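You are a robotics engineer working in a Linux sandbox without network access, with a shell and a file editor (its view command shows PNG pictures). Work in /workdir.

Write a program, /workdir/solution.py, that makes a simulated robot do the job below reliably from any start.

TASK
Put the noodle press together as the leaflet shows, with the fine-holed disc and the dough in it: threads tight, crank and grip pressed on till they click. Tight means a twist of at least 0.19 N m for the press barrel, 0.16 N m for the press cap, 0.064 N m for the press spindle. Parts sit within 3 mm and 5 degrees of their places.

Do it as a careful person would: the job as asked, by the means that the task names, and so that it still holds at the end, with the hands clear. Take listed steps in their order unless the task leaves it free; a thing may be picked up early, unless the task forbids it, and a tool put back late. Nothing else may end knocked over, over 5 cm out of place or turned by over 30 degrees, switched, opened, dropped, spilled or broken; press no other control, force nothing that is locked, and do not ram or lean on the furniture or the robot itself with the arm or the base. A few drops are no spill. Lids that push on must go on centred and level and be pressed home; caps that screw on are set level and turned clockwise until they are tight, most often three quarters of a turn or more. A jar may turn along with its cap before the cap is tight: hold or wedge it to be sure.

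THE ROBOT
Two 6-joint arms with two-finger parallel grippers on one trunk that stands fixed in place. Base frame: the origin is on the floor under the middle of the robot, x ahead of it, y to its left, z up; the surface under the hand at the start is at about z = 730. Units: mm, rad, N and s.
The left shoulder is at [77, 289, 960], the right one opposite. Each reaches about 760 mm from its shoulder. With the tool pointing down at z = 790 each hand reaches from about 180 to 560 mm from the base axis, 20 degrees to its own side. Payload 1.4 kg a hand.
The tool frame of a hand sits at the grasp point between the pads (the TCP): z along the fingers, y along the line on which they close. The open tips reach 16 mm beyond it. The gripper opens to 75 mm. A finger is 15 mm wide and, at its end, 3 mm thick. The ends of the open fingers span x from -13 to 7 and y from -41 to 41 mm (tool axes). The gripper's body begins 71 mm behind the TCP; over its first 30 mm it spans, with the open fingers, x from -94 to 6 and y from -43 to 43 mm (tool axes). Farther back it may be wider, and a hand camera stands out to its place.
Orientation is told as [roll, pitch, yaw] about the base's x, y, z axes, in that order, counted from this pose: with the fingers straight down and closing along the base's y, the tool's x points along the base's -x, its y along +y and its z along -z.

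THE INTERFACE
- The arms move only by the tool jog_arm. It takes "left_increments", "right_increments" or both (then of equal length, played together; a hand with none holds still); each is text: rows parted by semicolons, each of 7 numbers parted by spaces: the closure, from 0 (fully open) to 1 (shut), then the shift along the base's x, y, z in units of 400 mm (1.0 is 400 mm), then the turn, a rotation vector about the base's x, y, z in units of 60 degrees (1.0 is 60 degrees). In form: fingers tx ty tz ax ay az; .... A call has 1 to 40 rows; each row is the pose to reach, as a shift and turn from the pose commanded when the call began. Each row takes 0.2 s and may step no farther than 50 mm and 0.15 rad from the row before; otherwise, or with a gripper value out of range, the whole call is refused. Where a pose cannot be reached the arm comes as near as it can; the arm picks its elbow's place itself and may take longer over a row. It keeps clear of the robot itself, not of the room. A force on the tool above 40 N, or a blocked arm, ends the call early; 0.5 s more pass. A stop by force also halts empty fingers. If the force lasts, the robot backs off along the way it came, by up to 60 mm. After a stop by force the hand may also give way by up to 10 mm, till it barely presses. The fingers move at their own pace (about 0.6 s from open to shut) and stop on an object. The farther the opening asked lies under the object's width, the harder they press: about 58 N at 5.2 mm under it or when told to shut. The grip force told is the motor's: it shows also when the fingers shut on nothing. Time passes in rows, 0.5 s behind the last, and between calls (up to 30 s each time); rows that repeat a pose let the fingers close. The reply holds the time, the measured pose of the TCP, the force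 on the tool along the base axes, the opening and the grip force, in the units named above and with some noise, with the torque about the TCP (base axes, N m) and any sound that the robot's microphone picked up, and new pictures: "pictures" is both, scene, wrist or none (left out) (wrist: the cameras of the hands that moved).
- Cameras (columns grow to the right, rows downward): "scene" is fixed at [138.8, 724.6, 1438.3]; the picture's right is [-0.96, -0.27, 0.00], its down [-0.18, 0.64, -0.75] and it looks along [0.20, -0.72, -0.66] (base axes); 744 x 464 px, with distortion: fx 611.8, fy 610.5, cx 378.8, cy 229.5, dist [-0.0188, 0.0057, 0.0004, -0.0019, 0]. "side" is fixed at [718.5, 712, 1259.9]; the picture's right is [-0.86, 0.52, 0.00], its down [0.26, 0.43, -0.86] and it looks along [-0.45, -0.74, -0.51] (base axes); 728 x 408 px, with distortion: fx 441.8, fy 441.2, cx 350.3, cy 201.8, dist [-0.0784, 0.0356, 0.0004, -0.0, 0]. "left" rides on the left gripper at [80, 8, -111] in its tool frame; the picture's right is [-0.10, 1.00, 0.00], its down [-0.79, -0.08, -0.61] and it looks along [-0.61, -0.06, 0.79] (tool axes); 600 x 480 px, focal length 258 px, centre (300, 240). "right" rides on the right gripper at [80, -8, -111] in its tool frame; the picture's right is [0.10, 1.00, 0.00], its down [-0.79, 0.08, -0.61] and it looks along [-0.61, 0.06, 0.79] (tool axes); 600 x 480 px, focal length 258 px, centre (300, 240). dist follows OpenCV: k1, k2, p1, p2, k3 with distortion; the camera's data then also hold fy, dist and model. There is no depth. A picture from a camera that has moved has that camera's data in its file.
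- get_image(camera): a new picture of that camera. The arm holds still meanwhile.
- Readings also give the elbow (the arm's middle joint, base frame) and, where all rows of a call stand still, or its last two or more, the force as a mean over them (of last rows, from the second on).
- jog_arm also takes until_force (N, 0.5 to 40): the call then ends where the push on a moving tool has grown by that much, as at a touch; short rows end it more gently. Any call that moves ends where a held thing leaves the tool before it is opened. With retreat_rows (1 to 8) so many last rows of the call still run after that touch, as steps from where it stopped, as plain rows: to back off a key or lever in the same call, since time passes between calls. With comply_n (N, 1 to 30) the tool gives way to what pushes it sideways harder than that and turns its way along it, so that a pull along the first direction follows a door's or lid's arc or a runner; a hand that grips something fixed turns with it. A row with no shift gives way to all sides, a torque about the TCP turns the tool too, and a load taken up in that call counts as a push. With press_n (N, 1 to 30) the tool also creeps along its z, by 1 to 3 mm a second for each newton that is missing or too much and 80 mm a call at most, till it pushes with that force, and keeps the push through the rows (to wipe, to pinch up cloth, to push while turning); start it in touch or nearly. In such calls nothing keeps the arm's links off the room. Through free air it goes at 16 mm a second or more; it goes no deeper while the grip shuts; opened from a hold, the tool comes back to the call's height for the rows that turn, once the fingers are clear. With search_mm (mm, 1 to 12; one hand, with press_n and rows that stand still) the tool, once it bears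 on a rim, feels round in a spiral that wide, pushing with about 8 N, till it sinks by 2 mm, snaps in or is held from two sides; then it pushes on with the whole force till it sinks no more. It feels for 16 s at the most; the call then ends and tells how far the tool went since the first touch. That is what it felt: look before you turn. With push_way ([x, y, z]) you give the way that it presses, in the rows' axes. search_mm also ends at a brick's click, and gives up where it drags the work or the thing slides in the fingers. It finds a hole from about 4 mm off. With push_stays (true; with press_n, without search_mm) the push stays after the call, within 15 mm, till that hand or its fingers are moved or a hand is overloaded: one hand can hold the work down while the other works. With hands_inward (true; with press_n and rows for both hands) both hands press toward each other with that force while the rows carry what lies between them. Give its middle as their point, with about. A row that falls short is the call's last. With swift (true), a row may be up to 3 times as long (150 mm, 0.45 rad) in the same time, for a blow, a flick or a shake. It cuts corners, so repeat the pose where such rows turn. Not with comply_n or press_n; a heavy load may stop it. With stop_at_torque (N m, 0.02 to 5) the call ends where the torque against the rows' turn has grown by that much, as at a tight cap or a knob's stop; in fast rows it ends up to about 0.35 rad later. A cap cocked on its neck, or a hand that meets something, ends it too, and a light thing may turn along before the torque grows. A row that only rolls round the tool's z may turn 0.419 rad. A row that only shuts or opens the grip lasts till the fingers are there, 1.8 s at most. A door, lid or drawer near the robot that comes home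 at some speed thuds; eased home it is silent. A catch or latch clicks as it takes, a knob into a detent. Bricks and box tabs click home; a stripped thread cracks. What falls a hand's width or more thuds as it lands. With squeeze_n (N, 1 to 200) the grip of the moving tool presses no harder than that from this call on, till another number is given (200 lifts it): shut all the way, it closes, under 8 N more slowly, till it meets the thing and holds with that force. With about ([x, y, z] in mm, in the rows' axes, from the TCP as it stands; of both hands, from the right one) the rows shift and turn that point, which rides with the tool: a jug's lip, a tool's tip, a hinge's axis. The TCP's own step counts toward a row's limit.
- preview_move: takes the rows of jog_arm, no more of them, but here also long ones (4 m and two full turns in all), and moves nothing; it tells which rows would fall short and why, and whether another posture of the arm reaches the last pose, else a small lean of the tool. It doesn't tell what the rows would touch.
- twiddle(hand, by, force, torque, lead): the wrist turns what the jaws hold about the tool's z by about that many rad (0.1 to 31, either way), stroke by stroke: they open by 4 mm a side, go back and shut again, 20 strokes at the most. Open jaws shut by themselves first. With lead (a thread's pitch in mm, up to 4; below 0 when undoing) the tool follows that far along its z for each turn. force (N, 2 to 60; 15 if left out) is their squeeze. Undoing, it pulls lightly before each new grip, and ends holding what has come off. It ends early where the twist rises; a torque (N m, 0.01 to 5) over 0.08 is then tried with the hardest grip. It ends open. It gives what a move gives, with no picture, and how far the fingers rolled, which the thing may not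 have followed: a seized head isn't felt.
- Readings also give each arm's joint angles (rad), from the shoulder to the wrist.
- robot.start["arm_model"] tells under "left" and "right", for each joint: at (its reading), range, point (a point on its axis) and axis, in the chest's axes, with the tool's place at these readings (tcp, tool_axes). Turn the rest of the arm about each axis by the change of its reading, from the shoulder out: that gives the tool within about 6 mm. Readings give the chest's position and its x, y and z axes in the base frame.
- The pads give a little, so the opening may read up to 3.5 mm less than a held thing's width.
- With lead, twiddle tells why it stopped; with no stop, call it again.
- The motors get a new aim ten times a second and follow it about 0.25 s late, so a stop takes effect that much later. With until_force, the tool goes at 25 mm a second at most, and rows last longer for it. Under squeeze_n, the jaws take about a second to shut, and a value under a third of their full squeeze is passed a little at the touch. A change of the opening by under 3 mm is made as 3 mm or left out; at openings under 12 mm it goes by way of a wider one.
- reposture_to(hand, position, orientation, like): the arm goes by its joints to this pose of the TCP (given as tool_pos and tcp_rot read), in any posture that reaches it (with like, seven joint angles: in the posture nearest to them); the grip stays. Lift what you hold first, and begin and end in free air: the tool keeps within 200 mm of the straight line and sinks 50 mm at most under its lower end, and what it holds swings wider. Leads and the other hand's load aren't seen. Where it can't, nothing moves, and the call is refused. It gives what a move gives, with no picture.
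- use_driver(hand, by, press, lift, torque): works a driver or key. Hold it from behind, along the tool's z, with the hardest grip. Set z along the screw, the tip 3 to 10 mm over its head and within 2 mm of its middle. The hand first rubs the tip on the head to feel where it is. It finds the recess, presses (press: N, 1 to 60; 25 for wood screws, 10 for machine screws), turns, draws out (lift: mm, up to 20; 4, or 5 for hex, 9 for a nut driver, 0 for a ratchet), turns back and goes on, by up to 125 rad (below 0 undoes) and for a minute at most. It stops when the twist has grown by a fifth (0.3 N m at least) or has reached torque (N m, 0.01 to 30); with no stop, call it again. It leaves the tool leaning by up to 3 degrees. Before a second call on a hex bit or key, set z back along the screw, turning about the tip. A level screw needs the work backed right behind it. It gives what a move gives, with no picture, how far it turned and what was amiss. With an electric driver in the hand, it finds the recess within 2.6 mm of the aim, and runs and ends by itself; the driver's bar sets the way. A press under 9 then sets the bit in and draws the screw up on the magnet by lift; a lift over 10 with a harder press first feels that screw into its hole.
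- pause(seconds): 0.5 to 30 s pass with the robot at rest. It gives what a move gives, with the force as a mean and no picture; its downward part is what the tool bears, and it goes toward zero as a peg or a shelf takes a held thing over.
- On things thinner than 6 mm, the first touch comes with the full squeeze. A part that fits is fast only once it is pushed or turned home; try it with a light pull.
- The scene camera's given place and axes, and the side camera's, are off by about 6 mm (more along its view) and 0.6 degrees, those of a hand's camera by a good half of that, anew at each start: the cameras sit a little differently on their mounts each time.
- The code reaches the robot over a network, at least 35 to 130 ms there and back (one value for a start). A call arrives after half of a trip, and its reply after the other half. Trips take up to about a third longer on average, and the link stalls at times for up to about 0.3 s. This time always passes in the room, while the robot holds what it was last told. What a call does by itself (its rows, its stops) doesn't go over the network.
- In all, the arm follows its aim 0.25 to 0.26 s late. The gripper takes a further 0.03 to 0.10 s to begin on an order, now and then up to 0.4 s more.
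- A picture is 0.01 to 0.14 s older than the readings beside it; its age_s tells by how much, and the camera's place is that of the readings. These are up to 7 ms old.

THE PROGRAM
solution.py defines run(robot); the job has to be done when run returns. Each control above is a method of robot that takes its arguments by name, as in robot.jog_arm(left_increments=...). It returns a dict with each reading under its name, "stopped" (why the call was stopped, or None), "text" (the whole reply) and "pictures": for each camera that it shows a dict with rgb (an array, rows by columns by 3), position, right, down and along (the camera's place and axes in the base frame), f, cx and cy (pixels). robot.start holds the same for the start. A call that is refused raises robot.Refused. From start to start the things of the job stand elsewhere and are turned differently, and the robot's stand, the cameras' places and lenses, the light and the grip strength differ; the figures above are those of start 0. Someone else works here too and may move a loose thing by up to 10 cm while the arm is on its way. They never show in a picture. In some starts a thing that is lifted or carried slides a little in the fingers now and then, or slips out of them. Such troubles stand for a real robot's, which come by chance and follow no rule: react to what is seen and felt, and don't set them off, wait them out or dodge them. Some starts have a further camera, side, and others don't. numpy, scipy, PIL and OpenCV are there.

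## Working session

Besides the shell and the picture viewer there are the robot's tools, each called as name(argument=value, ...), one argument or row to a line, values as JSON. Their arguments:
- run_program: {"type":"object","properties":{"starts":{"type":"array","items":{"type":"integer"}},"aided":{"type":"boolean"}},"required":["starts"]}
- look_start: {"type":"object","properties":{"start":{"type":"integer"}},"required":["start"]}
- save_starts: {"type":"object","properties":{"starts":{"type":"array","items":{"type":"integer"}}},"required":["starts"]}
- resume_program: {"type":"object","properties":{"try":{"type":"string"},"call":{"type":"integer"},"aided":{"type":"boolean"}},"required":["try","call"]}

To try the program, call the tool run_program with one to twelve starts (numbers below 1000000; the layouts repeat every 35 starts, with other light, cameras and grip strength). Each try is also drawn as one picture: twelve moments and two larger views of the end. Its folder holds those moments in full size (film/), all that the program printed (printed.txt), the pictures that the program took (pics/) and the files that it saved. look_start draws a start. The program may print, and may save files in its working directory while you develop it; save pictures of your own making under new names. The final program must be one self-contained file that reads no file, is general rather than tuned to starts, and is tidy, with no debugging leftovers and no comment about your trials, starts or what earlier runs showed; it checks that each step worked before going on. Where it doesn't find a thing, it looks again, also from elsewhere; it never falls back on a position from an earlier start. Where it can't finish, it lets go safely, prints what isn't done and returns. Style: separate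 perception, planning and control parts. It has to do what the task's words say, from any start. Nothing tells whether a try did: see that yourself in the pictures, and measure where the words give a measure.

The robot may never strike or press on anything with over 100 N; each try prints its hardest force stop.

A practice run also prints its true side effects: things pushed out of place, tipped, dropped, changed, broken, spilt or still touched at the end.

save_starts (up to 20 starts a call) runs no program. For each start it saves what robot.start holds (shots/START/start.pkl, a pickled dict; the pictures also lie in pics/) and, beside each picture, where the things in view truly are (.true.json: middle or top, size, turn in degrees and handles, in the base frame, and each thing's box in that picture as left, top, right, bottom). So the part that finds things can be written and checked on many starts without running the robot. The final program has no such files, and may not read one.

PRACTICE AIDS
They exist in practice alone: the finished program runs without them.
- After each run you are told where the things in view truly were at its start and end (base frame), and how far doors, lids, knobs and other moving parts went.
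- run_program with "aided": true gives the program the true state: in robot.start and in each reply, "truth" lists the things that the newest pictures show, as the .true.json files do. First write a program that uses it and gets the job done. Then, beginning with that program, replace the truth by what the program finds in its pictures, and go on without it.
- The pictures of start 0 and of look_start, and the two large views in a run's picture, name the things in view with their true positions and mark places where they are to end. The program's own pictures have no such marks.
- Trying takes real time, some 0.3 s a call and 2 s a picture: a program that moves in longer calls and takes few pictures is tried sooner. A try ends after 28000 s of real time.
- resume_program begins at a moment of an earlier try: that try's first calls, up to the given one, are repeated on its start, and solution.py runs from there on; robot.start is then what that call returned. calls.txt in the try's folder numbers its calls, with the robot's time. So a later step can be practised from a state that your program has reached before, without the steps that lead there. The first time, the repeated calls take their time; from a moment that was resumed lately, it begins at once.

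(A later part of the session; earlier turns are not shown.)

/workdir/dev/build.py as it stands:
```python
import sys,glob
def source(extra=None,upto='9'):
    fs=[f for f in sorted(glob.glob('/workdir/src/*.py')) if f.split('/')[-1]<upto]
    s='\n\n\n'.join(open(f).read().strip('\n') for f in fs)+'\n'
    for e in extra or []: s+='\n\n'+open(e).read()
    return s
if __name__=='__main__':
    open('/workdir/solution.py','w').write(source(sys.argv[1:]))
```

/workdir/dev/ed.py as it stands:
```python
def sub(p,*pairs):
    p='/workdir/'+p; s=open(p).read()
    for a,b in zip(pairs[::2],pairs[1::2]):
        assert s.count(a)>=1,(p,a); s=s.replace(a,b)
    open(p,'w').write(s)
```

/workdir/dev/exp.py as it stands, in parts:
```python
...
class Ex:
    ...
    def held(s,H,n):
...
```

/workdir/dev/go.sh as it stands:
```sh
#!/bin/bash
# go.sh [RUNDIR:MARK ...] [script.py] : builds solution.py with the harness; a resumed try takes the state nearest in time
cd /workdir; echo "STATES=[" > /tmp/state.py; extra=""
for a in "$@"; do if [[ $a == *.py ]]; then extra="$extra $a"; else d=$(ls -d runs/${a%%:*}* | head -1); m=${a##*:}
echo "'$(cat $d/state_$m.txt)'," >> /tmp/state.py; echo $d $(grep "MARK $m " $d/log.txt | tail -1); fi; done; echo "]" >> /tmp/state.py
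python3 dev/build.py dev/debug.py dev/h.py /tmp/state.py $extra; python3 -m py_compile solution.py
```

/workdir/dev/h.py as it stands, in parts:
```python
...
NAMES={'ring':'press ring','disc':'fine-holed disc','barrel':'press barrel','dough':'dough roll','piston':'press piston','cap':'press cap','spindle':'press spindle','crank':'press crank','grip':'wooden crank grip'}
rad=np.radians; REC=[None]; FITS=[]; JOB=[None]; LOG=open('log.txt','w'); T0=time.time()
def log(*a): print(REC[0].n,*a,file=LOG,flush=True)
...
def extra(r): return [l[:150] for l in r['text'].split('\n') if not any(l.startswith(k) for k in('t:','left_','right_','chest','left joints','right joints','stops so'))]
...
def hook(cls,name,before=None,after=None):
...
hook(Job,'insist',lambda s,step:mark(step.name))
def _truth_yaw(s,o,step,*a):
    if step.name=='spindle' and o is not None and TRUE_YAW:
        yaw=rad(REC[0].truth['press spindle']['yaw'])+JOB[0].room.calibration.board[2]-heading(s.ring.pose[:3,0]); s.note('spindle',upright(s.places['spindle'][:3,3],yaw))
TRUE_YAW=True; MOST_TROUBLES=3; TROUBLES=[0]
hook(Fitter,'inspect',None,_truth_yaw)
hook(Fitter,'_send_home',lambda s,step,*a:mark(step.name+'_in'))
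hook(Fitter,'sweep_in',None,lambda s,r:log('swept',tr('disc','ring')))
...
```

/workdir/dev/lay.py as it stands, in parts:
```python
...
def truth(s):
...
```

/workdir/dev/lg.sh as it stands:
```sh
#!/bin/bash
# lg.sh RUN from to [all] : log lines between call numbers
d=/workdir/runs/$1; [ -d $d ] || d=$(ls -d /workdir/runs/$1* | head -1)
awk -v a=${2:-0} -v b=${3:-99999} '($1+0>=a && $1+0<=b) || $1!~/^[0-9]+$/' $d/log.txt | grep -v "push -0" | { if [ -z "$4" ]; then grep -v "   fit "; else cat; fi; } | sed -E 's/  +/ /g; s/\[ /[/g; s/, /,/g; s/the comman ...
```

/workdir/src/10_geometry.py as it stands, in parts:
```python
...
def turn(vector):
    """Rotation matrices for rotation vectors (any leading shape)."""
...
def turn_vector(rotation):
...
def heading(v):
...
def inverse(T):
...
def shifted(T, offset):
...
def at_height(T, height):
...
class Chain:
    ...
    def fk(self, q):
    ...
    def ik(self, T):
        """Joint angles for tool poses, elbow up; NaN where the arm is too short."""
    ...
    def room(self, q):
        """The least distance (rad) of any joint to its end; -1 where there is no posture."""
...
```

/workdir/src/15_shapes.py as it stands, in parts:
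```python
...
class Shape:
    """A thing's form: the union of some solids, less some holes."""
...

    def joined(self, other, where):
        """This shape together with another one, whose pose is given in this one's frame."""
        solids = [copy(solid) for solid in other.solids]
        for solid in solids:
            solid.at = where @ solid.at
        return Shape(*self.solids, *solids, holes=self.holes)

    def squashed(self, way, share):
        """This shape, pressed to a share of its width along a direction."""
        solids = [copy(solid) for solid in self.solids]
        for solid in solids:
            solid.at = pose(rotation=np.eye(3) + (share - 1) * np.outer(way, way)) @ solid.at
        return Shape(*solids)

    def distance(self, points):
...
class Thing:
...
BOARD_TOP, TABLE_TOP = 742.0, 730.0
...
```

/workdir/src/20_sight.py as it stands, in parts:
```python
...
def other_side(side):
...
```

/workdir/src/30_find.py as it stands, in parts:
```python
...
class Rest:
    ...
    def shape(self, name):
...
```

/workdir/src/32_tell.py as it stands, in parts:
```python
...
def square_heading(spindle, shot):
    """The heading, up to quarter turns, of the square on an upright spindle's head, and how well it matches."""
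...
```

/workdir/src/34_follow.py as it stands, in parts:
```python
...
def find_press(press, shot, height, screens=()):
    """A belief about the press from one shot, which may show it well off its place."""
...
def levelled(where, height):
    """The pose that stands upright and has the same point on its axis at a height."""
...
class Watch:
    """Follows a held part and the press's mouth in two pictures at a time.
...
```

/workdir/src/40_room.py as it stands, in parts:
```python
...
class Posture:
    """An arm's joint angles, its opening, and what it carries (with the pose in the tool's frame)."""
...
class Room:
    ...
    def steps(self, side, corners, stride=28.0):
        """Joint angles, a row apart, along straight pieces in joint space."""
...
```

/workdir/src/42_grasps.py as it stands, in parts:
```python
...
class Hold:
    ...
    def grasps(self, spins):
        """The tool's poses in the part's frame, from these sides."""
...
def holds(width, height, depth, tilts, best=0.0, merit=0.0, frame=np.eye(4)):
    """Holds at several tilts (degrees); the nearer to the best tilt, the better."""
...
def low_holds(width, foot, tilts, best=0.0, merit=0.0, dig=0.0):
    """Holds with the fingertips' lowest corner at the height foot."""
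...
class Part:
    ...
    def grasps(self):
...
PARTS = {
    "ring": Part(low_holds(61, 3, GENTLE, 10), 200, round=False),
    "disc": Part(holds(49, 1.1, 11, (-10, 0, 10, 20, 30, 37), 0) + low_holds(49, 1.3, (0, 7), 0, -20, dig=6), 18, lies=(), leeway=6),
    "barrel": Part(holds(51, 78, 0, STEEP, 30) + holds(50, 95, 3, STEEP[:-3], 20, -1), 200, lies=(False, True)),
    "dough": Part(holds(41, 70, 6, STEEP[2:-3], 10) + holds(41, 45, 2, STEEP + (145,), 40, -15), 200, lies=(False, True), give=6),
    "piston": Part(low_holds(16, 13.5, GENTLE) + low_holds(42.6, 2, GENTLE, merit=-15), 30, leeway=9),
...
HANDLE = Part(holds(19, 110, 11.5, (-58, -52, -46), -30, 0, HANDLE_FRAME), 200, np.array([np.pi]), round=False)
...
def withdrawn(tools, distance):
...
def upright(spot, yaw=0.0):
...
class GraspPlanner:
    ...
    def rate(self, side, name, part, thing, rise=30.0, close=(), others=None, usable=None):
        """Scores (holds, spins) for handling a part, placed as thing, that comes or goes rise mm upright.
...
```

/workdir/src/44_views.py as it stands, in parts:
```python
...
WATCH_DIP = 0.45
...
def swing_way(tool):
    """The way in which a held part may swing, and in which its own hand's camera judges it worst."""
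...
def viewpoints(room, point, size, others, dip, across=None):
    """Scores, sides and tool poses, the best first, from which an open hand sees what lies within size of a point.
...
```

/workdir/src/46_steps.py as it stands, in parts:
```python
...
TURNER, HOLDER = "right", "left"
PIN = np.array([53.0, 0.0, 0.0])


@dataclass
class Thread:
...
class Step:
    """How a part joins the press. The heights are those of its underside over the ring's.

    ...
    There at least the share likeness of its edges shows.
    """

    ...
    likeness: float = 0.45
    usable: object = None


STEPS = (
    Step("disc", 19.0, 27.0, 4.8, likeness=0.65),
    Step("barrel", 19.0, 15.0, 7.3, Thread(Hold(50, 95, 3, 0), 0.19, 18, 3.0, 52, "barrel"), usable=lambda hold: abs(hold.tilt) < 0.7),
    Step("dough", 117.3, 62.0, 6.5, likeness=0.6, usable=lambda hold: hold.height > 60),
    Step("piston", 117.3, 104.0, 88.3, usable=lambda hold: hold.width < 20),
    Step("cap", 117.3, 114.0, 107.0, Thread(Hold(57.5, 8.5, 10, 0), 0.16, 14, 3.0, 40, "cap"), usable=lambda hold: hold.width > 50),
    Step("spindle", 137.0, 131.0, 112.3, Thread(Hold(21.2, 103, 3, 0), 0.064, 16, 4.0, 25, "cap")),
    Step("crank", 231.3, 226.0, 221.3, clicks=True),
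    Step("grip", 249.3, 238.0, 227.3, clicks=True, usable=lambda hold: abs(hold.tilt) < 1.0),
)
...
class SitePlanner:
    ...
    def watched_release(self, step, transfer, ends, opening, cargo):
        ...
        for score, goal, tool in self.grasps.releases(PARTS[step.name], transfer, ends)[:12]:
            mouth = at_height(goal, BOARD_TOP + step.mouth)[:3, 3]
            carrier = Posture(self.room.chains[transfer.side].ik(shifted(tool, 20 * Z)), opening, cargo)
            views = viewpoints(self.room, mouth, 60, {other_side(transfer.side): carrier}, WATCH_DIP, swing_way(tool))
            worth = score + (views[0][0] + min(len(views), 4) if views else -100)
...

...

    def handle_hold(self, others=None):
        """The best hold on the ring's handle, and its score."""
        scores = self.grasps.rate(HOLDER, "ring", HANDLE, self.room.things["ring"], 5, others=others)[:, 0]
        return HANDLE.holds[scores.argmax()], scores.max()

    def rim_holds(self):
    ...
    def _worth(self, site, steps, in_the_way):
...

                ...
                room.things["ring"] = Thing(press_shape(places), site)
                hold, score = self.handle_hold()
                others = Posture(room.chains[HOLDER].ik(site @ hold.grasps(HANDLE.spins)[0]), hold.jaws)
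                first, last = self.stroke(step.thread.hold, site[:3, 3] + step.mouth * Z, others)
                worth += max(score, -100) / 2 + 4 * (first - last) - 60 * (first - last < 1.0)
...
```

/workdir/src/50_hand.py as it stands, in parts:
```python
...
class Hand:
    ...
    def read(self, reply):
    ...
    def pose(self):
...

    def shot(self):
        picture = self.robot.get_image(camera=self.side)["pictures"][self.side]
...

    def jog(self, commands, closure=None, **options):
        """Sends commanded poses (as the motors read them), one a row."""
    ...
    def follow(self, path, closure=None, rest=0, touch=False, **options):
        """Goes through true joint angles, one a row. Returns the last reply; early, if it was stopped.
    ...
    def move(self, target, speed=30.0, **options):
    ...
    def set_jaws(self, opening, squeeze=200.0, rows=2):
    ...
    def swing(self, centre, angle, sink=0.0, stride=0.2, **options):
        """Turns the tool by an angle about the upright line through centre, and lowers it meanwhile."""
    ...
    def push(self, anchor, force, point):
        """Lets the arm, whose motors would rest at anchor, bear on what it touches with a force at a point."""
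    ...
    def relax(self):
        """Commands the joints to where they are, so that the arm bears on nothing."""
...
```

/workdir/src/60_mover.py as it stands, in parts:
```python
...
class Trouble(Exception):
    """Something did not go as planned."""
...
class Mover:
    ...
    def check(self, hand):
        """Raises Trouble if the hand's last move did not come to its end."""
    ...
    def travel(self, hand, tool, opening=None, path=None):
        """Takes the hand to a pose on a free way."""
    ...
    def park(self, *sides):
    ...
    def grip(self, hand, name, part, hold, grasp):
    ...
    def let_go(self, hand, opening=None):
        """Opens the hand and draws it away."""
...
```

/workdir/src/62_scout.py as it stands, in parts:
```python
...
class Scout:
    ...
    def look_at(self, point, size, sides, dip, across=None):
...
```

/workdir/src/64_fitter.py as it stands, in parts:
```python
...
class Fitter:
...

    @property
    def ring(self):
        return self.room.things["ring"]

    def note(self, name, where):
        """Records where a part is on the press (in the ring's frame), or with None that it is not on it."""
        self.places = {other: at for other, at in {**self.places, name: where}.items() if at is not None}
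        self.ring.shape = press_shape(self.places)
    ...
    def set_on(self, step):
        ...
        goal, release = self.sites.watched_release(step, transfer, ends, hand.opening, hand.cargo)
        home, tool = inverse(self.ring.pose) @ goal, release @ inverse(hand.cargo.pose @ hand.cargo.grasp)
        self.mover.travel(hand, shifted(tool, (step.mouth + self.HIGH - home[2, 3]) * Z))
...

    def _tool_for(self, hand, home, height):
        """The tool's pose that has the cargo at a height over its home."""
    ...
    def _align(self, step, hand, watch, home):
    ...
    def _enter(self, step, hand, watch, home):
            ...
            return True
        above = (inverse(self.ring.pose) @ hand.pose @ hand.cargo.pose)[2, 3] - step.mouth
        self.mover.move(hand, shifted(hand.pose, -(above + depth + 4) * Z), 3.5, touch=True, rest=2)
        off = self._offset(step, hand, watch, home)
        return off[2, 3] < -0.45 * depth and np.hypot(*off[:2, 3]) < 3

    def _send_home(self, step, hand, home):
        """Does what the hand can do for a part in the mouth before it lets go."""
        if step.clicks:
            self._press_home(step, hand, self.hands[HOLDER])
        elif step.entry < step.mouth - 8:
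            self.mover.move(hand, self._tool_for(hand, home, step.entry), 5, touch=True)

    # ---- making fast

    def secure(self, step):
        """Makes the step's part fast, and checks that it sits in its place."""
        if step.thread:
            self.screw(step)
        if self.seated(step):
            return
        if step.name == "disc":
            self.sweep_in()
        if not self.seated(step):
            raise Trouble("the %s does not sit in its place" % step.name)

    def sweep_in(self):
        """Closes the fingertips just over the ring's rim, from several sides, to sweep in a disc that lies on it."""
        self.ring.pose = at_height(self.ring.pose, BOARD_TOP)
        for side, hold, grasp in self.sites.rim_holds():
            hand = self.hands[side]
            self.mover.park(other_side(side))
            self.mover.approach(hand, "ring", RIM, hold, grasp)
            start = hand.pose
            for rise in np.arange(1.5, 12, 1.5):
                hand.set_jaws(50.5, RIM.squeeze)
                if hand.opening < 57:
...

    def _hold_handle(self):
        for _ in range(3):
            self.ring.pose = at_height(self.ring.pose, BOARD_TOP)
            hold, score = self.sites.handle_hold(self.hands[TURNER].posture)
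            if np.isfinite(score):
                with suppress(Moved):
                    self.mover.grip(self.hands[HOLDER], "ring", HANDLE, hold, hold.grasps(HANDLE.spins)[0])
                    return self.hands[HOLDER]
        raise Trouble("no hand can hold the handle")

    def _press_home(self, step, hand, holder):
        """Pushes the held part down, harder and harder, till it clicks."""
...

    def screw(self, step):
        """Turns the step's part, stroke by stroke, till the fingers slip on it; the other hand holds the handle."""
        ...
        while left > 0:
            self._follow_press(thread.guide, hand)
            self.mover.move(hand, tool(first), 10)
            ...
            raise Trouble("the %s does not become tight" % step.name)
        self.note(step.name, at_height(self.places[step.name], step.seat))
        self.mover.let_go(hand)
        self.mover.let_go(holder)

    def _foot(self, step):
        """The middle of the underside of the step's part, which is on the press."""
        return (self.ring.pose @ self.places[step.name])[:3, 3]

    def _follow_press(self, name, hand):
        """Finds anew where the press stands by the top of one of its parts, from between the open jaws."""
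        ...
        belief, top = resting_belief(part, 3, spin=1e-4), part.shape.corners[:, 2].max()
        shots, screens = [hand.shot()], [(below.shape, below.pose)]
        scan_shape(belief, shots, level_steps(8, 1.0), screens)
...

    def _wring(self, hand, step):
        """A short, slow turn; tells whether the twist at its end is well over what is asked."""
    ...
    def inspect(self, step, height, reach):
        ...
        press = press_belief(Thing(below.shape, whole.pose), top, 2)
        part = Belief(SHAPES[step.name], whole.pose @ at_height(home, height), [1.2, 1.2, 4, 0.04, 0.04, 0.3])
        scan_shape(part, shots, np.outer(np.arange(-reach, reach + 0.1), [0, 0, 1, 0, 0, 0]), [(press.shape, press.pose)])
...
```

View /workdir/dev/v/a.jpg

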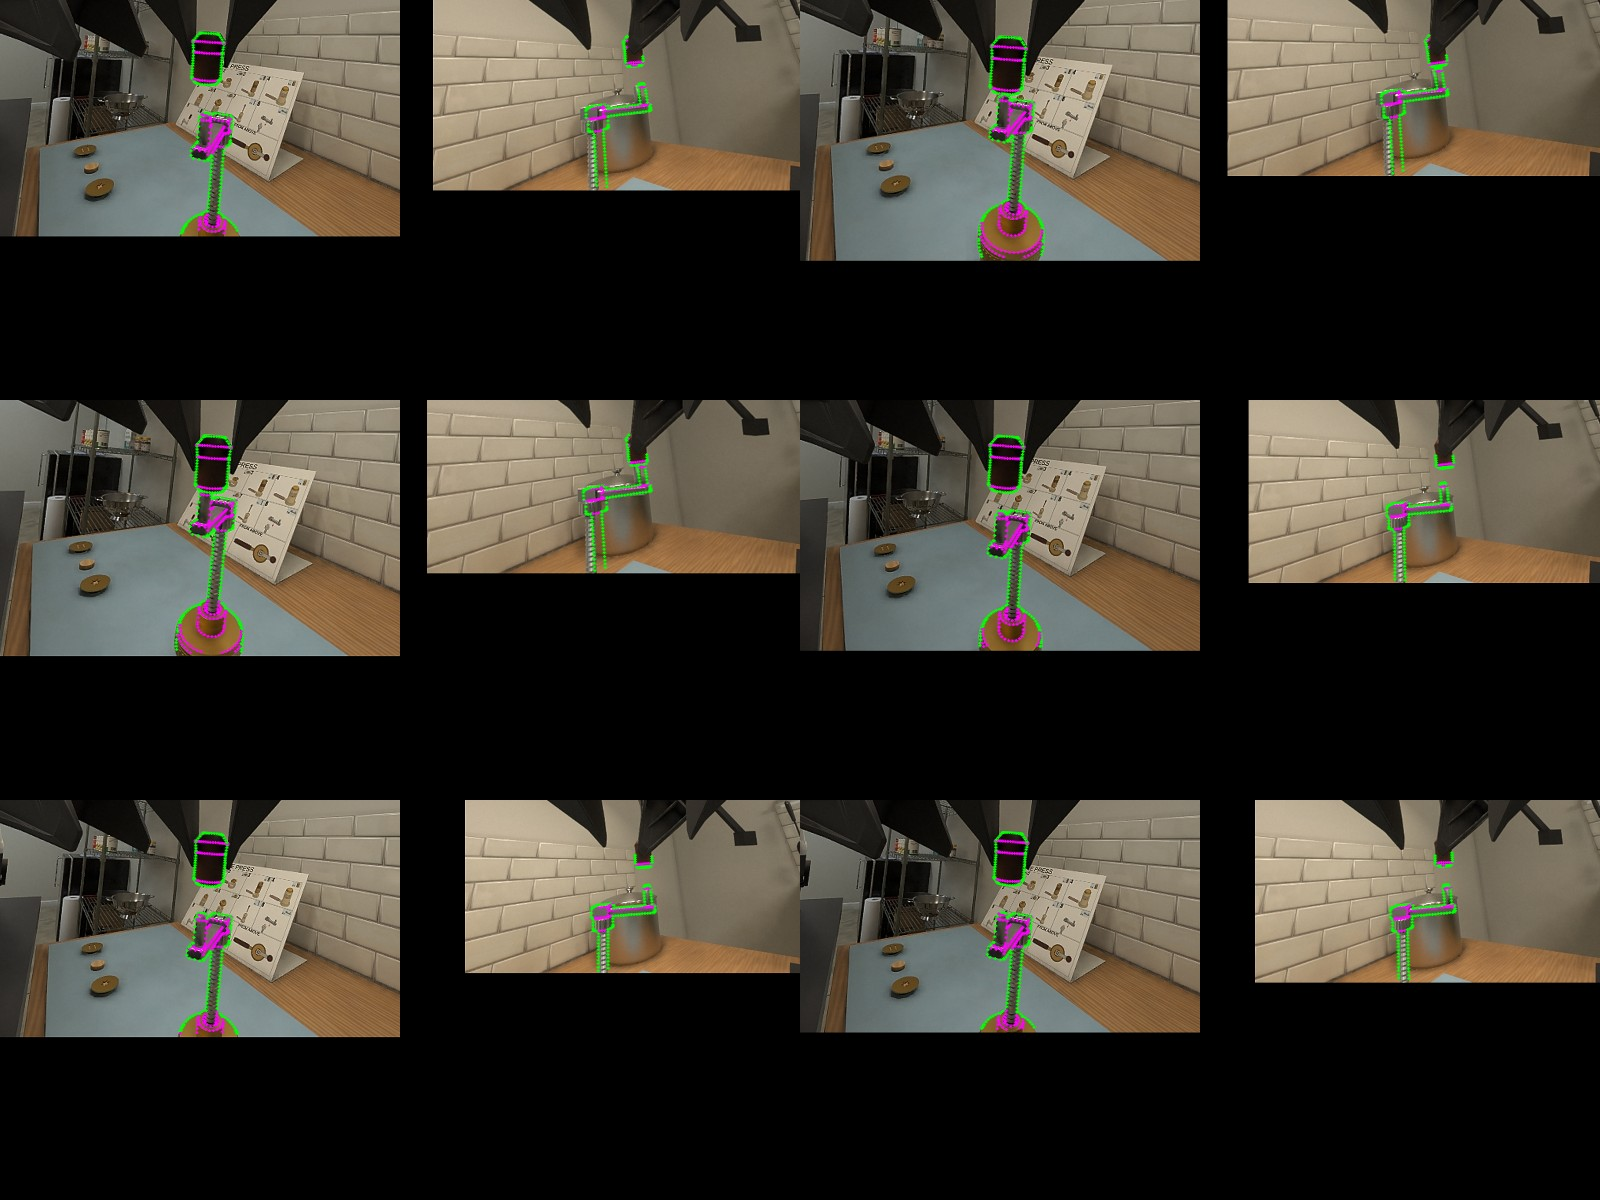

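```bash
cd /workdir/dev; cat > e1.py <<'EOF'
from ed import sub
sub('src/46_steps.py','131.0, 112.3,','131.0, 114.0,','Step("crank", 231.3, 226.0, 221.3,','Step("crank", 233.0, 226.0, 222.5,','Step("grip", 249.3, 238.0, 227.3,','Step("grip", 250.5, 238.0, 228.5,',
'''    usable: object = None

''','''    usable: object = None

    def scene(self, home):
        """The middle and the size of what a camera has to see while the part goes in: the mouth, and brass below it."""
        lower = max(self.mouth - 200, 0)
        return at_height(home, BOARD_TOP + self.mouth - lower)[:3, 3], 60 + 0.4 * lower

''','''            mouth = at_height(goal, BOARD_TOP + step.mouth)[:3, 3]
''','','viewpoints(self.room, mouth, 60, {','viewpoints(self.room, *step.scene(goal), {')
s=open('../src/64_fitter.py').read()
a=s.index('        home, tool = inverse(self.ring.pose) @ goal'); b=s.index('    def _tool_for(')
s=s[:a]+'''        home, side = inverse(self.ring.pose) @ goal, other_side(hand.side)
        self.mover.travel(hand, shifted(release @ inverse(hand.cargo.pose @ hand.cargo.grasp), (step.mouth + self.HIGH - home[2, 3]) * Z))
        watch = None
        for twist in (0, 0, -0.07, 0.07):
            if watch is None:
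                self.scout.look_at(*step.scene(self.ring.pose @ home), [side], WATCH_DIP, swing_way(hand.pose))
                watch = Watch(hand.cargo, self.ring, step.mouth)
            self._align(step, hand, watch, home @ pose(rotation=turn(twist * Z)))
            if self._enter(step, hand, watch, home):
                self.mover.park(side)
                watch = None
                if self._send_home(step, hand, home):
                    break
            self.mover.move(hand, shifted(hand.pose, (step.mouth + self.HIGH - self._height(hand)) * Z), 5)
        else:
            raise Trouble("the %s does not go in" % step.name)
        self.note(step.name, at_height(home, step.entry if step.thread else step.seat))
        self.mover.let_go(hand, hand.hold.width + PARTS[step.name].leeway)
        self.mover.park(hand.side)

    def _height(self, hand):
        """How high the cargo's underside is over the ring's."""
        return (inverse(self.ring.pose) @ hand.pose @ hand.cargo.pose)[2, 3]

'''+s[b:]
a=s.index('    def _send_home('); b=s.index('    # ---- making fast')
s=s[:a]+'''    def _send_home(self, step, hand, home):
        """Does what the hand can do for a part in the mouth before it lets go, and tells whether that worked."""
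        if step.clicks:
            return self._press_home(step, hand)
        if step.entry < step.mouth - 8:
            self.mover.move(hand, self._tool_for(hand, home, step.entry), 5, touch=True)
        return True

    def _press_home(self, step, hand):
        """Pushes the held part down, harder and harder, and tells whether it clicked; off the axis, the handle is held."""
        ring = self.ring.pose
        holder = self._hold_handle() if step.name == "grip" else None
        anchor, start, clicked = hand.q, hand.pose @ hand.cargo.pose, False
        for force in np.arange(6, 31, 3):
            now = hand.pose @ hand.cargo.pose
            drift = (now - start)[:3, 3] * [1, 1, 0]
            anchor = anchor + 0.6 * (hand.chain.ik(shifted(hand.pose, -drift)) - hand.joints)
            sunk = hand.chain.ik(shifted(hand.pose, (start - now)[2, 3] * Z)) - hand.joints
            reply = hand.push(anchor - sunk, -force * Z, now[:3, 3])
            if clicked or reply["stopped"]:
                break
            clicked = hand.heard_click
        clicked |= hand.heard_click
        hand.relax()
        if holder:
            self.mover.let_go(holder)
        self.ring.pose = ring
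        return clicked

'''+s[b:]
a=s.index('    def _press_home(self, step, hand, holder)'); b=s.index('    def screw(')
s=s[:a]+s[b:]
open('../src/64_fitter.py','w').write(s)
sub('src/64_fitter.py','''        above = (inverse(self.ring.pose) @ hand.pose @ hand.cargo.pose)[2, 3] - step.mouth
        self.mover.move(hand, shifted(hand.pose, -(above + depth + 4) * Z), 3.5, touch=True, rest=2)
''','''        self.mover.move(hand, shifted(hand.pose, (step.mouth - depth - 4 - self._height(hand)) * Z), 3.5, touch=True, rest=2)
''','''        self.note(step.name, at_height(self.places[step.name], step.seat))
        self.mover.let_go(hand)
''','''        self.note(step.name, at_height(self.places[step.name], step.seat))
        if step.name == "spindle":
            hand.set_jaws(thread.hold.jaws + 16)
            self._read_square(step, hand, [tool(yaw) for yaw in np.linspace(first, last, 5)[1:-1]])
        self.mover.let_go(hand)
''','''    def _wring(self''','''    def _read_square(self, step, hand, tools):
        """Notes how the square on the spindle's head stands, as it looks from these poses of the open hand."""
        turns = []
        for tool in tools:
            hand.follow(self.room.steps(hand.side, [hand.joints, hand.chain.ik(tool)]))
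            self.mover.check(hand)
            shot = hand.shot()
            self._follow_press(step.thread.guide, shot)
            turns.append(np.exp(4j * square_heading(pose(self._foot(step)), shot)[0]))
        turns = np.array(turns)
        agreeing = turns[np.abs(np.angle(turns / turns.sum())) <= max(0.3, np.median(np.abs(np.angle(turns / turns.sum()))))]
        self.note(step.name, upright(step.seat * Z, np.angle(agreeing.sum()) / 4 - heading(self.ring.pose[:3, 0])))

    def _wring(self''','self._follow_press(thread.guide, hand)','self._follow_press(thread.guide, hand.shot())','def _follow_press(self, name, hand):','def _follow_press(self, name, shot):',
'shots, screens = [hand.shot()], [(below','shots, screens = [shot], [(below','[1.2, 1.2, 4, 0.04, 0.04, 0.3])','[1.2, 1.2, 4, 0.04, 0.04, 0.2 if step.name == "crank" else 0.01])')
sub('src/50_hand.py','''    def shot(self):''','''    @property
    def heard_click(self):
        """Whether the microphone picked up a catch during the last move."""
        sounds = self.reply["text"].partition("heard:")[2]
        return "snap" in sounds or "click" in sounds

    def shot(self):''')
s=open('h.py').read(); a=s.index('def _truth_yaw'); b=s.index("hook(Fitter,'_send_home'")
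s=s[:a]+"MOST_TROUBLES=3; TROUBLES=[0]\n"+s[b:]; open('h.py','w').write(s)
EOF
python3 e1.py; sed -n '/def steps/,/def route/p' ../src/40_room.py; cd ..; dev/go.sh 029_start0:grip
```

```text
    def steps(self, side, corners, stride=28.0):
        """Joint angles, a row apart, along straight pieces in joint space."""
        out = []
        for a, b in zip(corners, corners[1:]):
            tools = self.chains[side].fk(np.linspace(a, b, 5))
            length = np.linalg.norm(np.diff(tools[:, :3, 3], axis=0), axis=1).sum()
            count = int(max(length, 300 * np.abs(b - a).max(), 260 * gap(tools[0], tools[-1])[1]) / stride) + 1
            out.append(np.linspace(a, b, count + 1)[1:])
        return np.vstack(out)

    def route(self, side, goal, skip=()):
runs/029_start0 483 MARK grip t 949 wall 377
```

resume_program(
  try="029_start0",
  call=483,
  aided=true,
)

```text
start 0: the program ran to its end; ended at 1081 s after 56 calls; force stops 1, the hardest at 40 N; side effects: none; picture: runs/030_start0/film.png
truly, at the start (base frame, mm): fine-holed disc middle [279.0, 185.0, 753.0], turned -90.0 degrees; dough roll middle [495.0, 226.0, 783.0], turned -161.0 degrees; press piston middle [384.0, 268.0, 754.0], turned 86.0 degrees; press barrel middle [290.0, 0.0, 767.0], turned 54.0 degrees; press cap middle [209.0, -92.0, 757.0], turned 25.0 degrees; press spindle middle [459.0, -360.0, 801.0], turned -90.0 degrees; press crank middle [349.0, -365.0, 764.0], turned -90.0 degrees; wooden crank grip middle [472.0, -31.0, 753.0], turned 129.0 degrees; star disc middle [279.0, 100.0, 753.0], turned -90.0 degrees; blue parts board middle [369.0, -70.0, 753.0], turned -90.0 degrees; press ring middle [409.0, -40.0, 751.0], turned -90.0 degrees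; ribbon disc middle [279.0, 270.0, 753.0], turned -90.0 degrees; noodle press leaflet middle [701.0, 155.0, 863.0], turned -88.0 degrees
truly, at the end (base frame, mm): press barrel middle [302.0, -196.0, 804.0], turned -149.0 degrees; press cap middle [302.0, -196.0, 864.0], turned 147.0 degrees; press spindle middle [302.0, -196.0, 916.0], turned -55.0 degrees; press crank middle [281.0, -210.0, 978.0], turned -145.0 degrees; wooden crank grip middle [259.0, -226.0, 990.0], turned -150.0 degrees; ribbon disc middle [279.0, 270.0, 753.0], turned -90.0 degrees; press ring middle [325.0, -152.0, 751.0], turned -118.0 degrees; star disc middle [279.0, 100.0, 753.0], turned -90.0 degrees; blue parts board middle [369.0, -70.0, 753.0], turned -90.0 degrees
```

```bash
cd /workdir; W=230 dev/lg.sh 030_start0 483 800 | grep -v "^[0-9]*    fit" | cut -c1-220 | head -50
```

```text
483 MARK grip t 949 wall 87
483 plan grip [('right',100,21,[254,-342,753],0),('right',55,21,[251,-227,984],1)]
491 picked right pos [463.3 -35.7 789.5] F [-0.4 0.1 -1.2] T [0.06 -0.05 -0.03] w 21.0 gf 58.0 grip [470,-33,781] y61 t87 [767,795]
496 set down [254. -342. 753.]
496 plan grip [('right',55,21,[251,-227,984],1)]
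503 picked right pos [254.2 -368.1 791.3] F [0.2 -2.1 -1.8] T [-0.04 -0.02 0.06] w 21.2 gf 57.9 grip [263,-356,783] y12 t86 [768,799]
508 off [1.5 2.2 23.6] [-2.9 1.1 164.9] F [0.3 -1.6 3. ] grip [257,-224,1032] y-150 t2 [1014,1050]; crank [281,-210,978] y-146 t0 [964,992]
513 off [-0.1 -0.6 5.6] [0.1 0.1 164.7] F [0.8 0.3 0.5] grip [259,-226,1015] y-149 t1 [997,1032]; crank [281,-210,978] y-146 t0 [964,992]
513 MARK grip_over t 1018 wall 173
516 off [0.1 -0.5 -9.7] [-0.5 0.2 164.9] F [0.5 0.3 0.6] grip [259,-226,999] y-149 t1 [982,1017]; crank [281,-210,978] y-146 t0 [964,992]
516 enter True right pos [246.8 -235. 1009.4] F [0.5 0.3 0.6] T [0.02 0.06 -0.03] w 21.2 gf 58.3
517 MARK grip_in t 1028 wall 191
523 push 6 right pos [246. -235.9 999. ] F [1.8 2.2 3.7] T [0.02 -0.01 -0.02] w 21.2 gf 57.7
524 push 9 right pos [246.8 -234.4 996.9] F [-4.7 -3.3 14.3] T [-0.03 0.04 0.06] w 21.2 gf 58.0
525 push 12 right pos [246.7 -234.7 995.1] F [-5.8 -3.6 16. ] T [0.05 -0.01 0.01] w 21.2 gf 57.9 ['heard: snap']
526 push 15 right pos [246. -235. 993.] F [-7.2 -5.5 20.1] T [-0.05 -0.05 -0.01] w 21.2 gf 58.0
538 inspect grip (array([0.1,-0.3,2.3]),array([0. ,-0.2,-0. ]),'yaw 61.4') grip [259,-226,990] y-150 t0 [972,1007]; ring [325,-152,751] y-118 t0 [742,761]
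539 END wall 258
```

```bash
cd /workdir/dev; cat > x1.py <<'EOF'
def script(job):
    F=job.fitter; M=job.mover; h=M.hands['right']; holder=F._hold_handle()
    hold=low_holds(19,1.5,(0,))[0]; P=F.ring.pose@F.places['crank']
    tools=P@hold.grasps(np.array([0,np.pi])); tool=tools[h.chain.room(h.chain.ik(tools)).argmax()]
    M.travel(h,withdrawn(tool,20),45); F.ring.pose=levelled(find_press(F.ring,h.shot(),230).pose,230)
    P=F.ring.pose@F.places['crank']; tools=P@hold.grasps(np.array([0,np.pi])); tool=tools[h.chain.room(h.chain.ik(tools)).argmax()]
    M.move(h,withdrawn(tool,20),8); M.move(h,tool,6); h.set_jaws(0,200,4); h.shot()
    def show(tag): log(tag,'cmd %.3f'%(h.q+h.lead)[5],'q %.3f'%h.q[5],'Tz',h.torque[2],'w',h.opening,[REC[0].truth[NAMES[n]]['yaw'] for n in('spindle','crank','cap','barrel','ring')],extra(h.reply))
    def ramp_(step,n,until):
        for k in range(n):
            c=h.q+h.lead; c[5]+=step; h.jog(h.chain.fk(np.array([c,c]))); h.lead=c-h.q; show('%+.3f'%step)
            if until(h) or 'heard' in h.reply['text']: break
    show('start'); a=h.chain.fk(h.q); b=h.chain.fk(h.q+[0,0,0,0,0,0.1]); cw=-np.sign(turn_vector(b[:3,:3]@a[:3,:3].T)[2])
    ramp_(cw*0.008,10,lambda h:h.torque[2]>0.3)
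    ramp_(-cw*0.012,16,lambda h:False)
    ramp_(cw*0.02,30,lambda h:h.torque[2]>2.0)
EOF
cd ..; dev/go.sh 029_start0:grip dev/x1.py
```

```text
runs/029_start0 483 MARK grip t 949 wall 377
```

resume_program(
  try="029_start0",
  call=483,
  aided=true,
)

```text
start 0: the program ran to its end; ended at 1016 s after 63 calls; force stops 0; side effects: pr board is still touched; pr ring is still touched; pr crank is still touched; picture: runs/031_start0/film.png
truly, at the start (base frame, mm): fine-holed disc middle [279.0, 185.0, 753.0], turned -90.0 degrees; dough roll middle [495.0, 226.0, 783.0], turned -161.0 degrees; press piston middle [384.0, 268.0, 754.0], turned 86.0 degrees; press barrel middle [290.0, 0.0, 767.0], turned 54.0 degrees; press cap middle [209.0, -92.0, 757.0], turned 25.0 degrees; press spindle middle [459.0, -360.0, 801.0], turned -90.0 degrees; press crank middle [349.0, -365.0, 764.0], turned -90.0 degrees; wooden crank grip middle [472.0, -31.0, 753.0], turned 129.0 degrees; star disc middle [279.0, 100.0, 753.0], turned -90.0 degrees; blue parts board middle [369.0, -70.0, 753.0], turned -90.0 degrees; press ring middle [409.0, -40.0, 751.0], turned -90.0 degrees; ribbon disc middle [279.0, 270.0, 753.0], turned -90.0 degrees; noodle press leaflet middle [701.0, 155.0, 863.0], turned -88.0 degrees
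truly, at the end (base frame, mm): press barrel middle [293.0, -192.0, 805.0], turned -153.0 degrees; press cap middle [292.0, -190.0, 865.0], turned 143.0 degrees; press spindle middle [290.0, -189.0, 917.0], turned -60.0 degrees; press crank middle [267.0, -199.0, 979.0], turned -150.0 degrees; wooden crank grip middle [472.0, -31.0, 753.0], turned 129.0 degrees; blue parts board middle [369.0, -70.0, 753.0], turned -90.0 degrees; press ring middle [321.0, -151.0, 752.0], turned -123.0 degrees; star disc middle [279.0, 100.0, 753.0], turned -90.0 degrees; ribbon disc middle [279.0, 270.0, 753.0], turned -90.0 degrees; noodle press leaflet middle [701.0, 155.0, 863.0], turned -88.0 degrees; grey parts board middle [549.0, -200.0, 396.0], turned -90.0 degrees
```

```bash
cd /workdir; grep -v "   fit" runs/031_start0/log.txt | sed 's/\.0,/,/g; s/\.0\]/]/' | cut -c1-150
```

```text
494 start cmd -0.132 q -0.136 Tz 0.01 w 17.8 [-55, -145, 148, -149, -118] []
495 +0.008 cmd -0.124 q -0.136 Tz 0.02 w 17.8 [-55, -145, 148, -149, -118] []
496 +0.008 cmd -0.116 q -0.133 Tz 0.1 w 17.8 [-55, -145, 147, -149, -118] []
497 +0.008 cmd -0.108 q -0.129 Tz 0.17 w 17.8 [-55, -145, 147, -149, -118] []
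498 +0.008 cmd -0.100 q -0.129 Tz 0.14 w 17.8 [-55, -145, 147, -149, -118] []
499 +0.008 cmd -0.092 q -0.127 Tz 0.24 w 17.8 [-55, -145, 147, -149, -118] []
500 +0.008 cmd -0.084 q -0.124 Tz 0.32 w 17.8 [-55, -146, 147, -149, -118] []
501 -0.012 cmd -0.096 q -0.126 Tz 0.2 w 17.8 [-55, -146, 147, -149, -118] []
502 -0.012 cmd -0.108 q -0.126 Tz 0.15 w 17.8 [-55, -146, 147, -149, -118] []
503 -0.012 cmd -0.120 q -0.126 Tz 0.07 w 17.8 [-55, -145, 147, -149, -118] []
504 -0.012 cmd -0.132 q -0.129 Tz 0.03 w 17.8 [-55, -145, 147, -149, -118] []
505 -0.012 cmd -0.144 q -0.134 Tz -0.16 w 17.8 [-55, -145, 147, -149, -118] []
506 -0.012 cmd -0.156 q -0.136 Tz -0.19 w 17.8 [-55, -145, 147, -149, -118] []
507 -0.012 cmd -0.168 q -0.145 Tz -0.18 w 17.8 [-55, -145, 147, -149, -118] []
508 -0.012 cmd -0.180 q -0.151 Tz -0.15 w 17.8 [-54, -144, 147, -149, -118] []
509 -0.012 cmd -0.192 q -0.167 Tz -0.14 w 17.8 [-53, -143, 147, -149, -118] []
510 -0.012 cmd -0.204 q -0.175 Tz -0.12 w 17.8 [-53, -143, 147, -149, -118] []
511 -0.012 cmd -0.216 q -0.187 Tz -0.21 w 17.8 [-52, -142, 147, -149, -118] []
512 -0.012 cmd -0.228 q -0.192 Tz -0.15 w 17.8 [-52, -142, 147, -149, -118] []
513 -0.012 cmd -0.240 q -0.214 Tz -0.15 w 17.8 [-51, -141, 147, -149, -118] []
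514 -0.012 cmd -0.252 q -0.222 Tz -0.12 w 17.8 [-50, -140, 147, -149, -118] []
515 -0.012 cmd -0.264 q -0.233 Tz -0.1 w 17.8 [-49, -139, 147, -149, -118] []
516 -0.012 cmd -0.276 q -0.245 Tz -0.13 w 17.8 [-49, -139, 147, -149, -118] []
517 +0.020 cmd -0.256 q -0.243 Tz -0.05 w 17.8 [-49, -139, 147, -149, -118] []
518 +0.020 cmd -0.236 q -0.239 Tz 0.03 w 17.8 [-49, -139, 147, -149, -118] []
519 +0.020 cmd -0.216 q -0.229 Tz 0.12 w 17.8 [-49, -139, 147, -149, -118] []
520 +0.020 cmd -0.196 q -0.213 Tz 0.16 w 17.8 [-50, -140, 147, -149, -118] []
521 +0.020 cmd -0.176 q -0.192 Tz 0.13 w 17.8 [-51, -141, 147, -149, -118] []
522 +0.020 cmd -0.156 q -0.182 Tz 0.11 w 17.8 [-52, -142, 147, -149, -118] []
523 +0.020 cmd -0.136 q -0.168 Tz 0.16 w 17.8 [-53, -143, 147, -149, -118] []
524 +0.020 cmd -0.116 q -0.142 Tz 0.14 w 17.8 [-54, -144, 147, -149, -118] []
525 +0.020 cmd -0.096 q -0.126 Tz 0.16 w 17.8 [-55, -145, 147, -149, -118] []
526 +0.020 cmd -0.076 q -0.119 Tz 0.34 w 17.8 [-56, -146, 147, -149, -118] []
527 +0.020 cmd -0.056 q -0.112 Tz 0.41 w 17.8 [-56, -146, 147, -149, -118] []
528 +0.020 cmd -0.036 q -0.105 Tz 0.59 w 17.8 [-56, -146, 147, -149, -118] []
529 +0.020 cmd -0.016 q -0.098 Tz 0.64 w 17.8 [-56, -146, 147, -149, -118] []
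530 +0.020 cmd 0.004 q -0.087 Tz 0.78 w 18.0 [-56, -146, 147, -149, -118] []
531 +0.020 cmd 0.024 q -0.068 Tz 0.85 w 18.0 [-57, -147, 146, -150, -119] []
532 +0.020 cmd 0.044 q -0.056 Tz 0.86 w 18.0 [-57, -147, 146, -150, -119] []
533 +0.020 cmd 0.064 q -0.045 Tz 0.99 w 18.0 [-57, -147, 145, -151, -120] []
534 +0.020 cmd 0.084 q -0.037 Tz 1.04 w 18.0 [-57, -148, 145, -151, -120] []
535 +0.020 cmd 0.104 q -0.019 Tz 1.14 w 18.4 [-58, -148, 145, -151, -120] []
536 +0.020 cmd 0.124 q -0.007 Tz 1.16 w 18.4 [-58, -148, 145, -151, -120] []
537 +0.020 cmd 0.144 q 0.018 Tz 1.21 w 18.6 [-58, -148, 145, -151, -120] []
538 +0.020 cmd 0.164 q 0.031 Tz 1.13 w 18.6 [-59, -149, 144, -152, -121] []
539 +0.020 cmd 0.184 q 0.048 Tz 1.2 w 18.6 [-59, -150, 143, -153, -122] []
540 +0.020 cmd 0.204 q 0.061 Tz 1.19 w 18.8 [-59, -150, 143, -153, -122] []
541 +0.020 cmd 0.224 q 0.079 Tz 1.24 w 19.2 [-60, -150, 143, -153, -122] []
542 +0.020 cmd 0.244 q 0.098 Tz 1.23 w 19.2 [-60, -150, 143, -153, -122] []
543 +0.020 cmd 0.264 q 0.116 Tz 1.28 w 19.6 [-60, -150, 143, -153, -122] []
544 +0.020 cmd 0.284 q 0.129 Tz 1.38 w 19.6 [-60, -150, 143, -153, -122] []
545 +0.020 cmd 0.304 q 0.148 Tz 1.35 w 19.8 [-60, -150, 143, -153, -122] []
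546 +0.020 cmd 0.324 q 0.185 Tz 1.14 w 20.4 [-60, -150, 143, -153, -123] []
546 END wall 125
```

```bash
cd /workdir/dev
cat > e1.py <<'EOF'
from ed import sub
sub('src/64_fitter.py','''            self.screw(step)
        if self.seated''','''            self.screw(step)
        if step.name == "grip":
            self.tighten_up()
        if self.seated''','''    def _hold_handle(self):
        for _ in range(3):
            self.ring.pose = at_height(self.ring.pose, BOARD_TOP)
            hold, score = self.sites.handle_hold(self.hands[TURNER].posture)
            if np.isfinite(score):
                with suppress(Moved):
                    self.mover.grip(self.hands[HOLDER], "ring", HANDLE, hold, hold.grasps(HANDLE.spins)[0])
                    return self.hands[HOLDER]
        raise Trouble("no hand can hold the handle")
''','''    def _grip_press(self, side, part, frame=np.eye(4)):
        """Grips the press where it stands, by one of a part's holds, whose frame is given in the ring's."""
        hand, before = self.hands[side], self.ring.pose
        for _ in range(3):
            self.ring.pose = at_height(self.ring.pose, BOARD_TOP)
            score, hold, grasp = self.sites.press_hold(side, part, frame, self.hands[other_side(side)].posture)
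            if np.isfinite(score):
                with suppress(Moved):
                    self.mover.grip(hand, "ring", part, hold, grasp)
                    self.ring.pose = self.ring.pose if side == TURNER else before
                    return hand
        raise Trouble("the %s hand cannot take hold of the press" % side)

    def tighten_up(self):
        """Twists the crank's hub, and with it all threads, for pressing on the crank may have eased the spindle."""
        self.mover.park(TURNER)
        holder = self._grip_press(HOLDER, HANDLE)
        hand = self._grip_press(TURNER, PARTS["crank"], self.places["crank"])
        start = hand.pose
        for _ in range(25):
            hand.swing(self.ring.pose[:3, 3], -0.07, touch=True, rest=2)
            self.mover.check(hand)
            if hand.torque[2] > LAST_TWIST:
                break
        tight, moved = hand.torque[2] > LAST_TWIST, turn((heading(hand.pose[:3, 1]) - heading(start[:3, 1]) + 0.02) * Z)
        for name in ("spindle", "crank", "grip"):
            self.note(name, pose(rotation=moved) @ self.places[name])
        self.mover.let_go(hand)
        self.mover.let_go(holder)
        if not tight:
            raise Trouble("the spindle does not become tight again")
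''','''        ring = self.ring.pose
        holder = self._hold_handle() if''','''        holder = self._grip_press(HOLDER, HANDLE) if''','''        self.ring.pose = ring
        return clicked''','''        return clicked''','holder = self._hold_handle()\n','holder = self._grip_press(HOLDER, HANDLE)\n')
sub('src/46_steps.py','''    def handle_hold(self, others=None):
        """The best hold on the ring's handle, and its score."""
        scores = self.grasps.rate(HOLDER, "ring", HANDLE, self.room.things["ring"], 5, others=others)[:, 0]
        return HANDLE.holds[scores.argmax()], scores.max()
''','''    def press_hold(self, side, part, frame=np.eye(4), others=None):
        """The score, the hold and the grasp by which a hand best takes the press at a part, whose pose in it is frame."""
        press = self.room.things["ring"]
        thing = Thing(Shape.joined(None, press.shape, inverse(frame)), press.pose @ frame)
        scores = self.grasps.rate(side, "ring", part, thing, 5, others=others)
        hold, spin = np.unravel_index(scores.argmax(), scores.shape)
        return scores.max(), part.holds[hold], frame @ part.grasps[hold, spin]
'''.replace('Shape.joined(None, press.shape, inverse(frame))','press.shape.moved(inverse(frame))'),'''                hold, score = self.handle_hold()
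                others = Posture(room.chains[HOLDER].ik(site @ hold.grasps(HANDLE.spins)[0]), hold.jaws)
''','''                score, hold, grasp = self.press_hold(HOLDER, HANDLE)
                others = Posture(room.chains[HOLDER].ik(site @ grasp), hold.jaws)
''','''PIN = np.array([53.0, 0.0, 0.0])
''','''PIN = np.array([53.0, 0.0, 0.0])
# The wrist's reading (N m) at which the last twist leaves every thread well over what is asked, its own friction aside.
LAST_TWIST = 0.4
''')
sub('src/15_shapes.py','''    def joined(self, other, where):
        """This shape together with another one, whose pose is given in this one's frame."""
        solids = [copy(solid) for solid in other.solids]
        for solid in solids:
            solid.at = where @ solid.at
        return Shape(*self.solids, *solids, holes=self.holes)

    def squashed(self, way, share):
        """This shape, pressed to a share of its width along a direction."""
        solids = [copy(solid) for solid in self.solids]
        for solid in solids:
            solid.at = pose(rotation=np.eye(3) + (share - 1) * np.outer(way, way)) @ solid.at
        return Shape(*solids)
''','''    def moved(self, motion):
        """This shape's solids after a motion."""
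        solids = [copy(solid) for solid in self.solids]
        for solid in solids:
            solid.at = motion @ solid.at
        return Shape(*solids)

    def joined(self, other, where):
        """This shape together with another one, whose pose is given in this one's frame."""
        return Shape(*self.solids, *other.moved(where).solids, holes=self.holes)

    def squashed(self, way, share):
        """This shape, pressed to a share of its width along a direction."""
        return self.moved(pose(rotation=np.eye(3) + (share - 1) * np.outer(way, way)))
''')
EOF
python3 e1.py; cd ..; grep -n "PRINT" runs/027_start{15,4,19,22}/log.txt | cut -c1-170;  W=200 dev/lg.sh 027_start15 50 140 | grep -v "^[0-9]*    fit" | cut -c1-190 | head -24
```

```text
runs/027_start15/log.txt:40:101 PRINT Trouble with the disc: the disc cannot be brought over its place.
runs/027_start15/log.txt:60:193 PRINT Trouble with the disc: the disc does not sit in its place.
runs/027_start15/log.txt:78:278 PRINT Trouble with the disc: the disc does not sit in its place.
runs/027_start15/log.txt:96:363 PRINT Trouble with the disc: the disc does not sit in its place.
runs/027_start4/log.txt:48:104 PRINT Trouble with the barrel: the left hand was stopped (out of reach).
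runs/027_start4/log.txt:227:412 PRINT Trouble with the spindle: the spindle is not to be seen on the press.
runs/027_start4/log.txt:235:468 PRINT Trouble with the spindle: the spindle is not to be seen on the press.
runs/027_start4/log.txt:243:524 PRINT Trouble with the spindle: the spindle is not to be seen on the press.
runs/027_start19/log.txt:78:153 PRINT Trouble with the barrel: the right hand was stopped (stopped in row 4 (right hand): the force on the tool passed its limit at 40 N (
runs/027_start19/log.txt:87:213 PRINT Trouble with the barrel: the jaws closed to 7 mm on the barrel.
runs/027_start19/log.txt:124:312 PRINT Trouble with the barrel: the jaws closed to 8 mm on the barrel.
runs/027_start19/log.txt:246:541 PRINT Trouble with the cap: the right hand was stopped (out of reach).
runs/027_start22/log.txt:9:53 PRINT Trouble with the disc: the right hand was stopped (stopped in row 1 (right hand): the held thing left the tool; the commanded pose is 
runs/027_start22/log.txt:60:172 PRINT Trouble with the barrel: the right hand was stopped (stopped in row 7 (right hand): the held thing left the tool; the commanded pose
runs/027_start22/log.txt:99:271 PRINT Trouble with the barrel: the barrel is not to be seen on the press.
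runs/027_start22/log.txt:248:539 PRINT Trouble with the spindle: the spindle or the press is not to be seen.
50 picked right pos [458.3 -141.2 783.1] F [-4.3 -1.7 -2.6] T [-0.01 -0.07 0. ] w 61.2 gf 56.6 ring [453,-94,772] y-89 t4 [757,787]
55 set down [314. -197. 742.]
55 plan disc [('right',-10,49,[314,-197,769],1)]
62 picked right pos [327. 137.2 788.6] F [0.9 0.2 -2.2] T [0.05 -0.04 0. ] w 47.2 gf 16.5 disc [325,135,773] y-95 t1 [772,775]
67 off [4.1 -1.4 28. ] [2.2 0.7 0. ] F [0.4 0.4 -0.4] disc [310,-199,790] y-28 t1 [788,792]; ring [331,-158,751] y-119 t0 [742,761]
72 off [-1.5 2.6 3.8] [-0.2 -0.1 0.6] F [2.3 0.6 -0.7] disc [309,-207,756] y-29 t28 [738,773]; ring [331,-158,751] y-119 t0 [742,761]
77 off [-2. -0.6 2.7] [-0.8 -0.7 0.5] F [0.8 -1. 2.4] disc [309,-207,756] y-29 t28 [738,773]; ring [331,-158,751] y-119 t0 [742,761]
80 off [-2.3 0.9 1.5] [-0.3 0.2 0.5] F [1.4 0.5 1.1] disc [309,-207,756] y-29 t28 [738,773]; ring [331,-158,751] y-119 t0 [742,761]
85 off [-2.5 1.1 2.8] [-0.1 0. 0.6] F [-0.6 -0.9 1. ] disc [309,-207,756] y-29 t28 [738,773]; ring [331,-158,751] y-119 t0 [742,761]
90 off [-1.9 1.2 1.1] [-0.6 0. 0.7] F [-3. -1.3 1.2] disc [309,-207,756] y-29 t28 [738,773]; ring [331,-158,751] y-119 t0 [742,761]
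95 off [-1. 1.3 4.1] [-0.1 0. 0.7] F [2.1 0. 1.1] disc [309,-207,756] y-29 t28 [738,773]; ring [331,-158,751] y-119 t0 [742,761]
100 off [-2.4 0.8 2.9] [0.4 0.3 0.7] F [2.1 1.2 0.8] disc [309,-207,756] y-29 t28 [738,773]; ring [331,-158,751] y-119 t0 [742,761]
101 PRINT Trouble with the disc: the disc cannot be brought over its place.
110 set down [328. 139. 752.]
```

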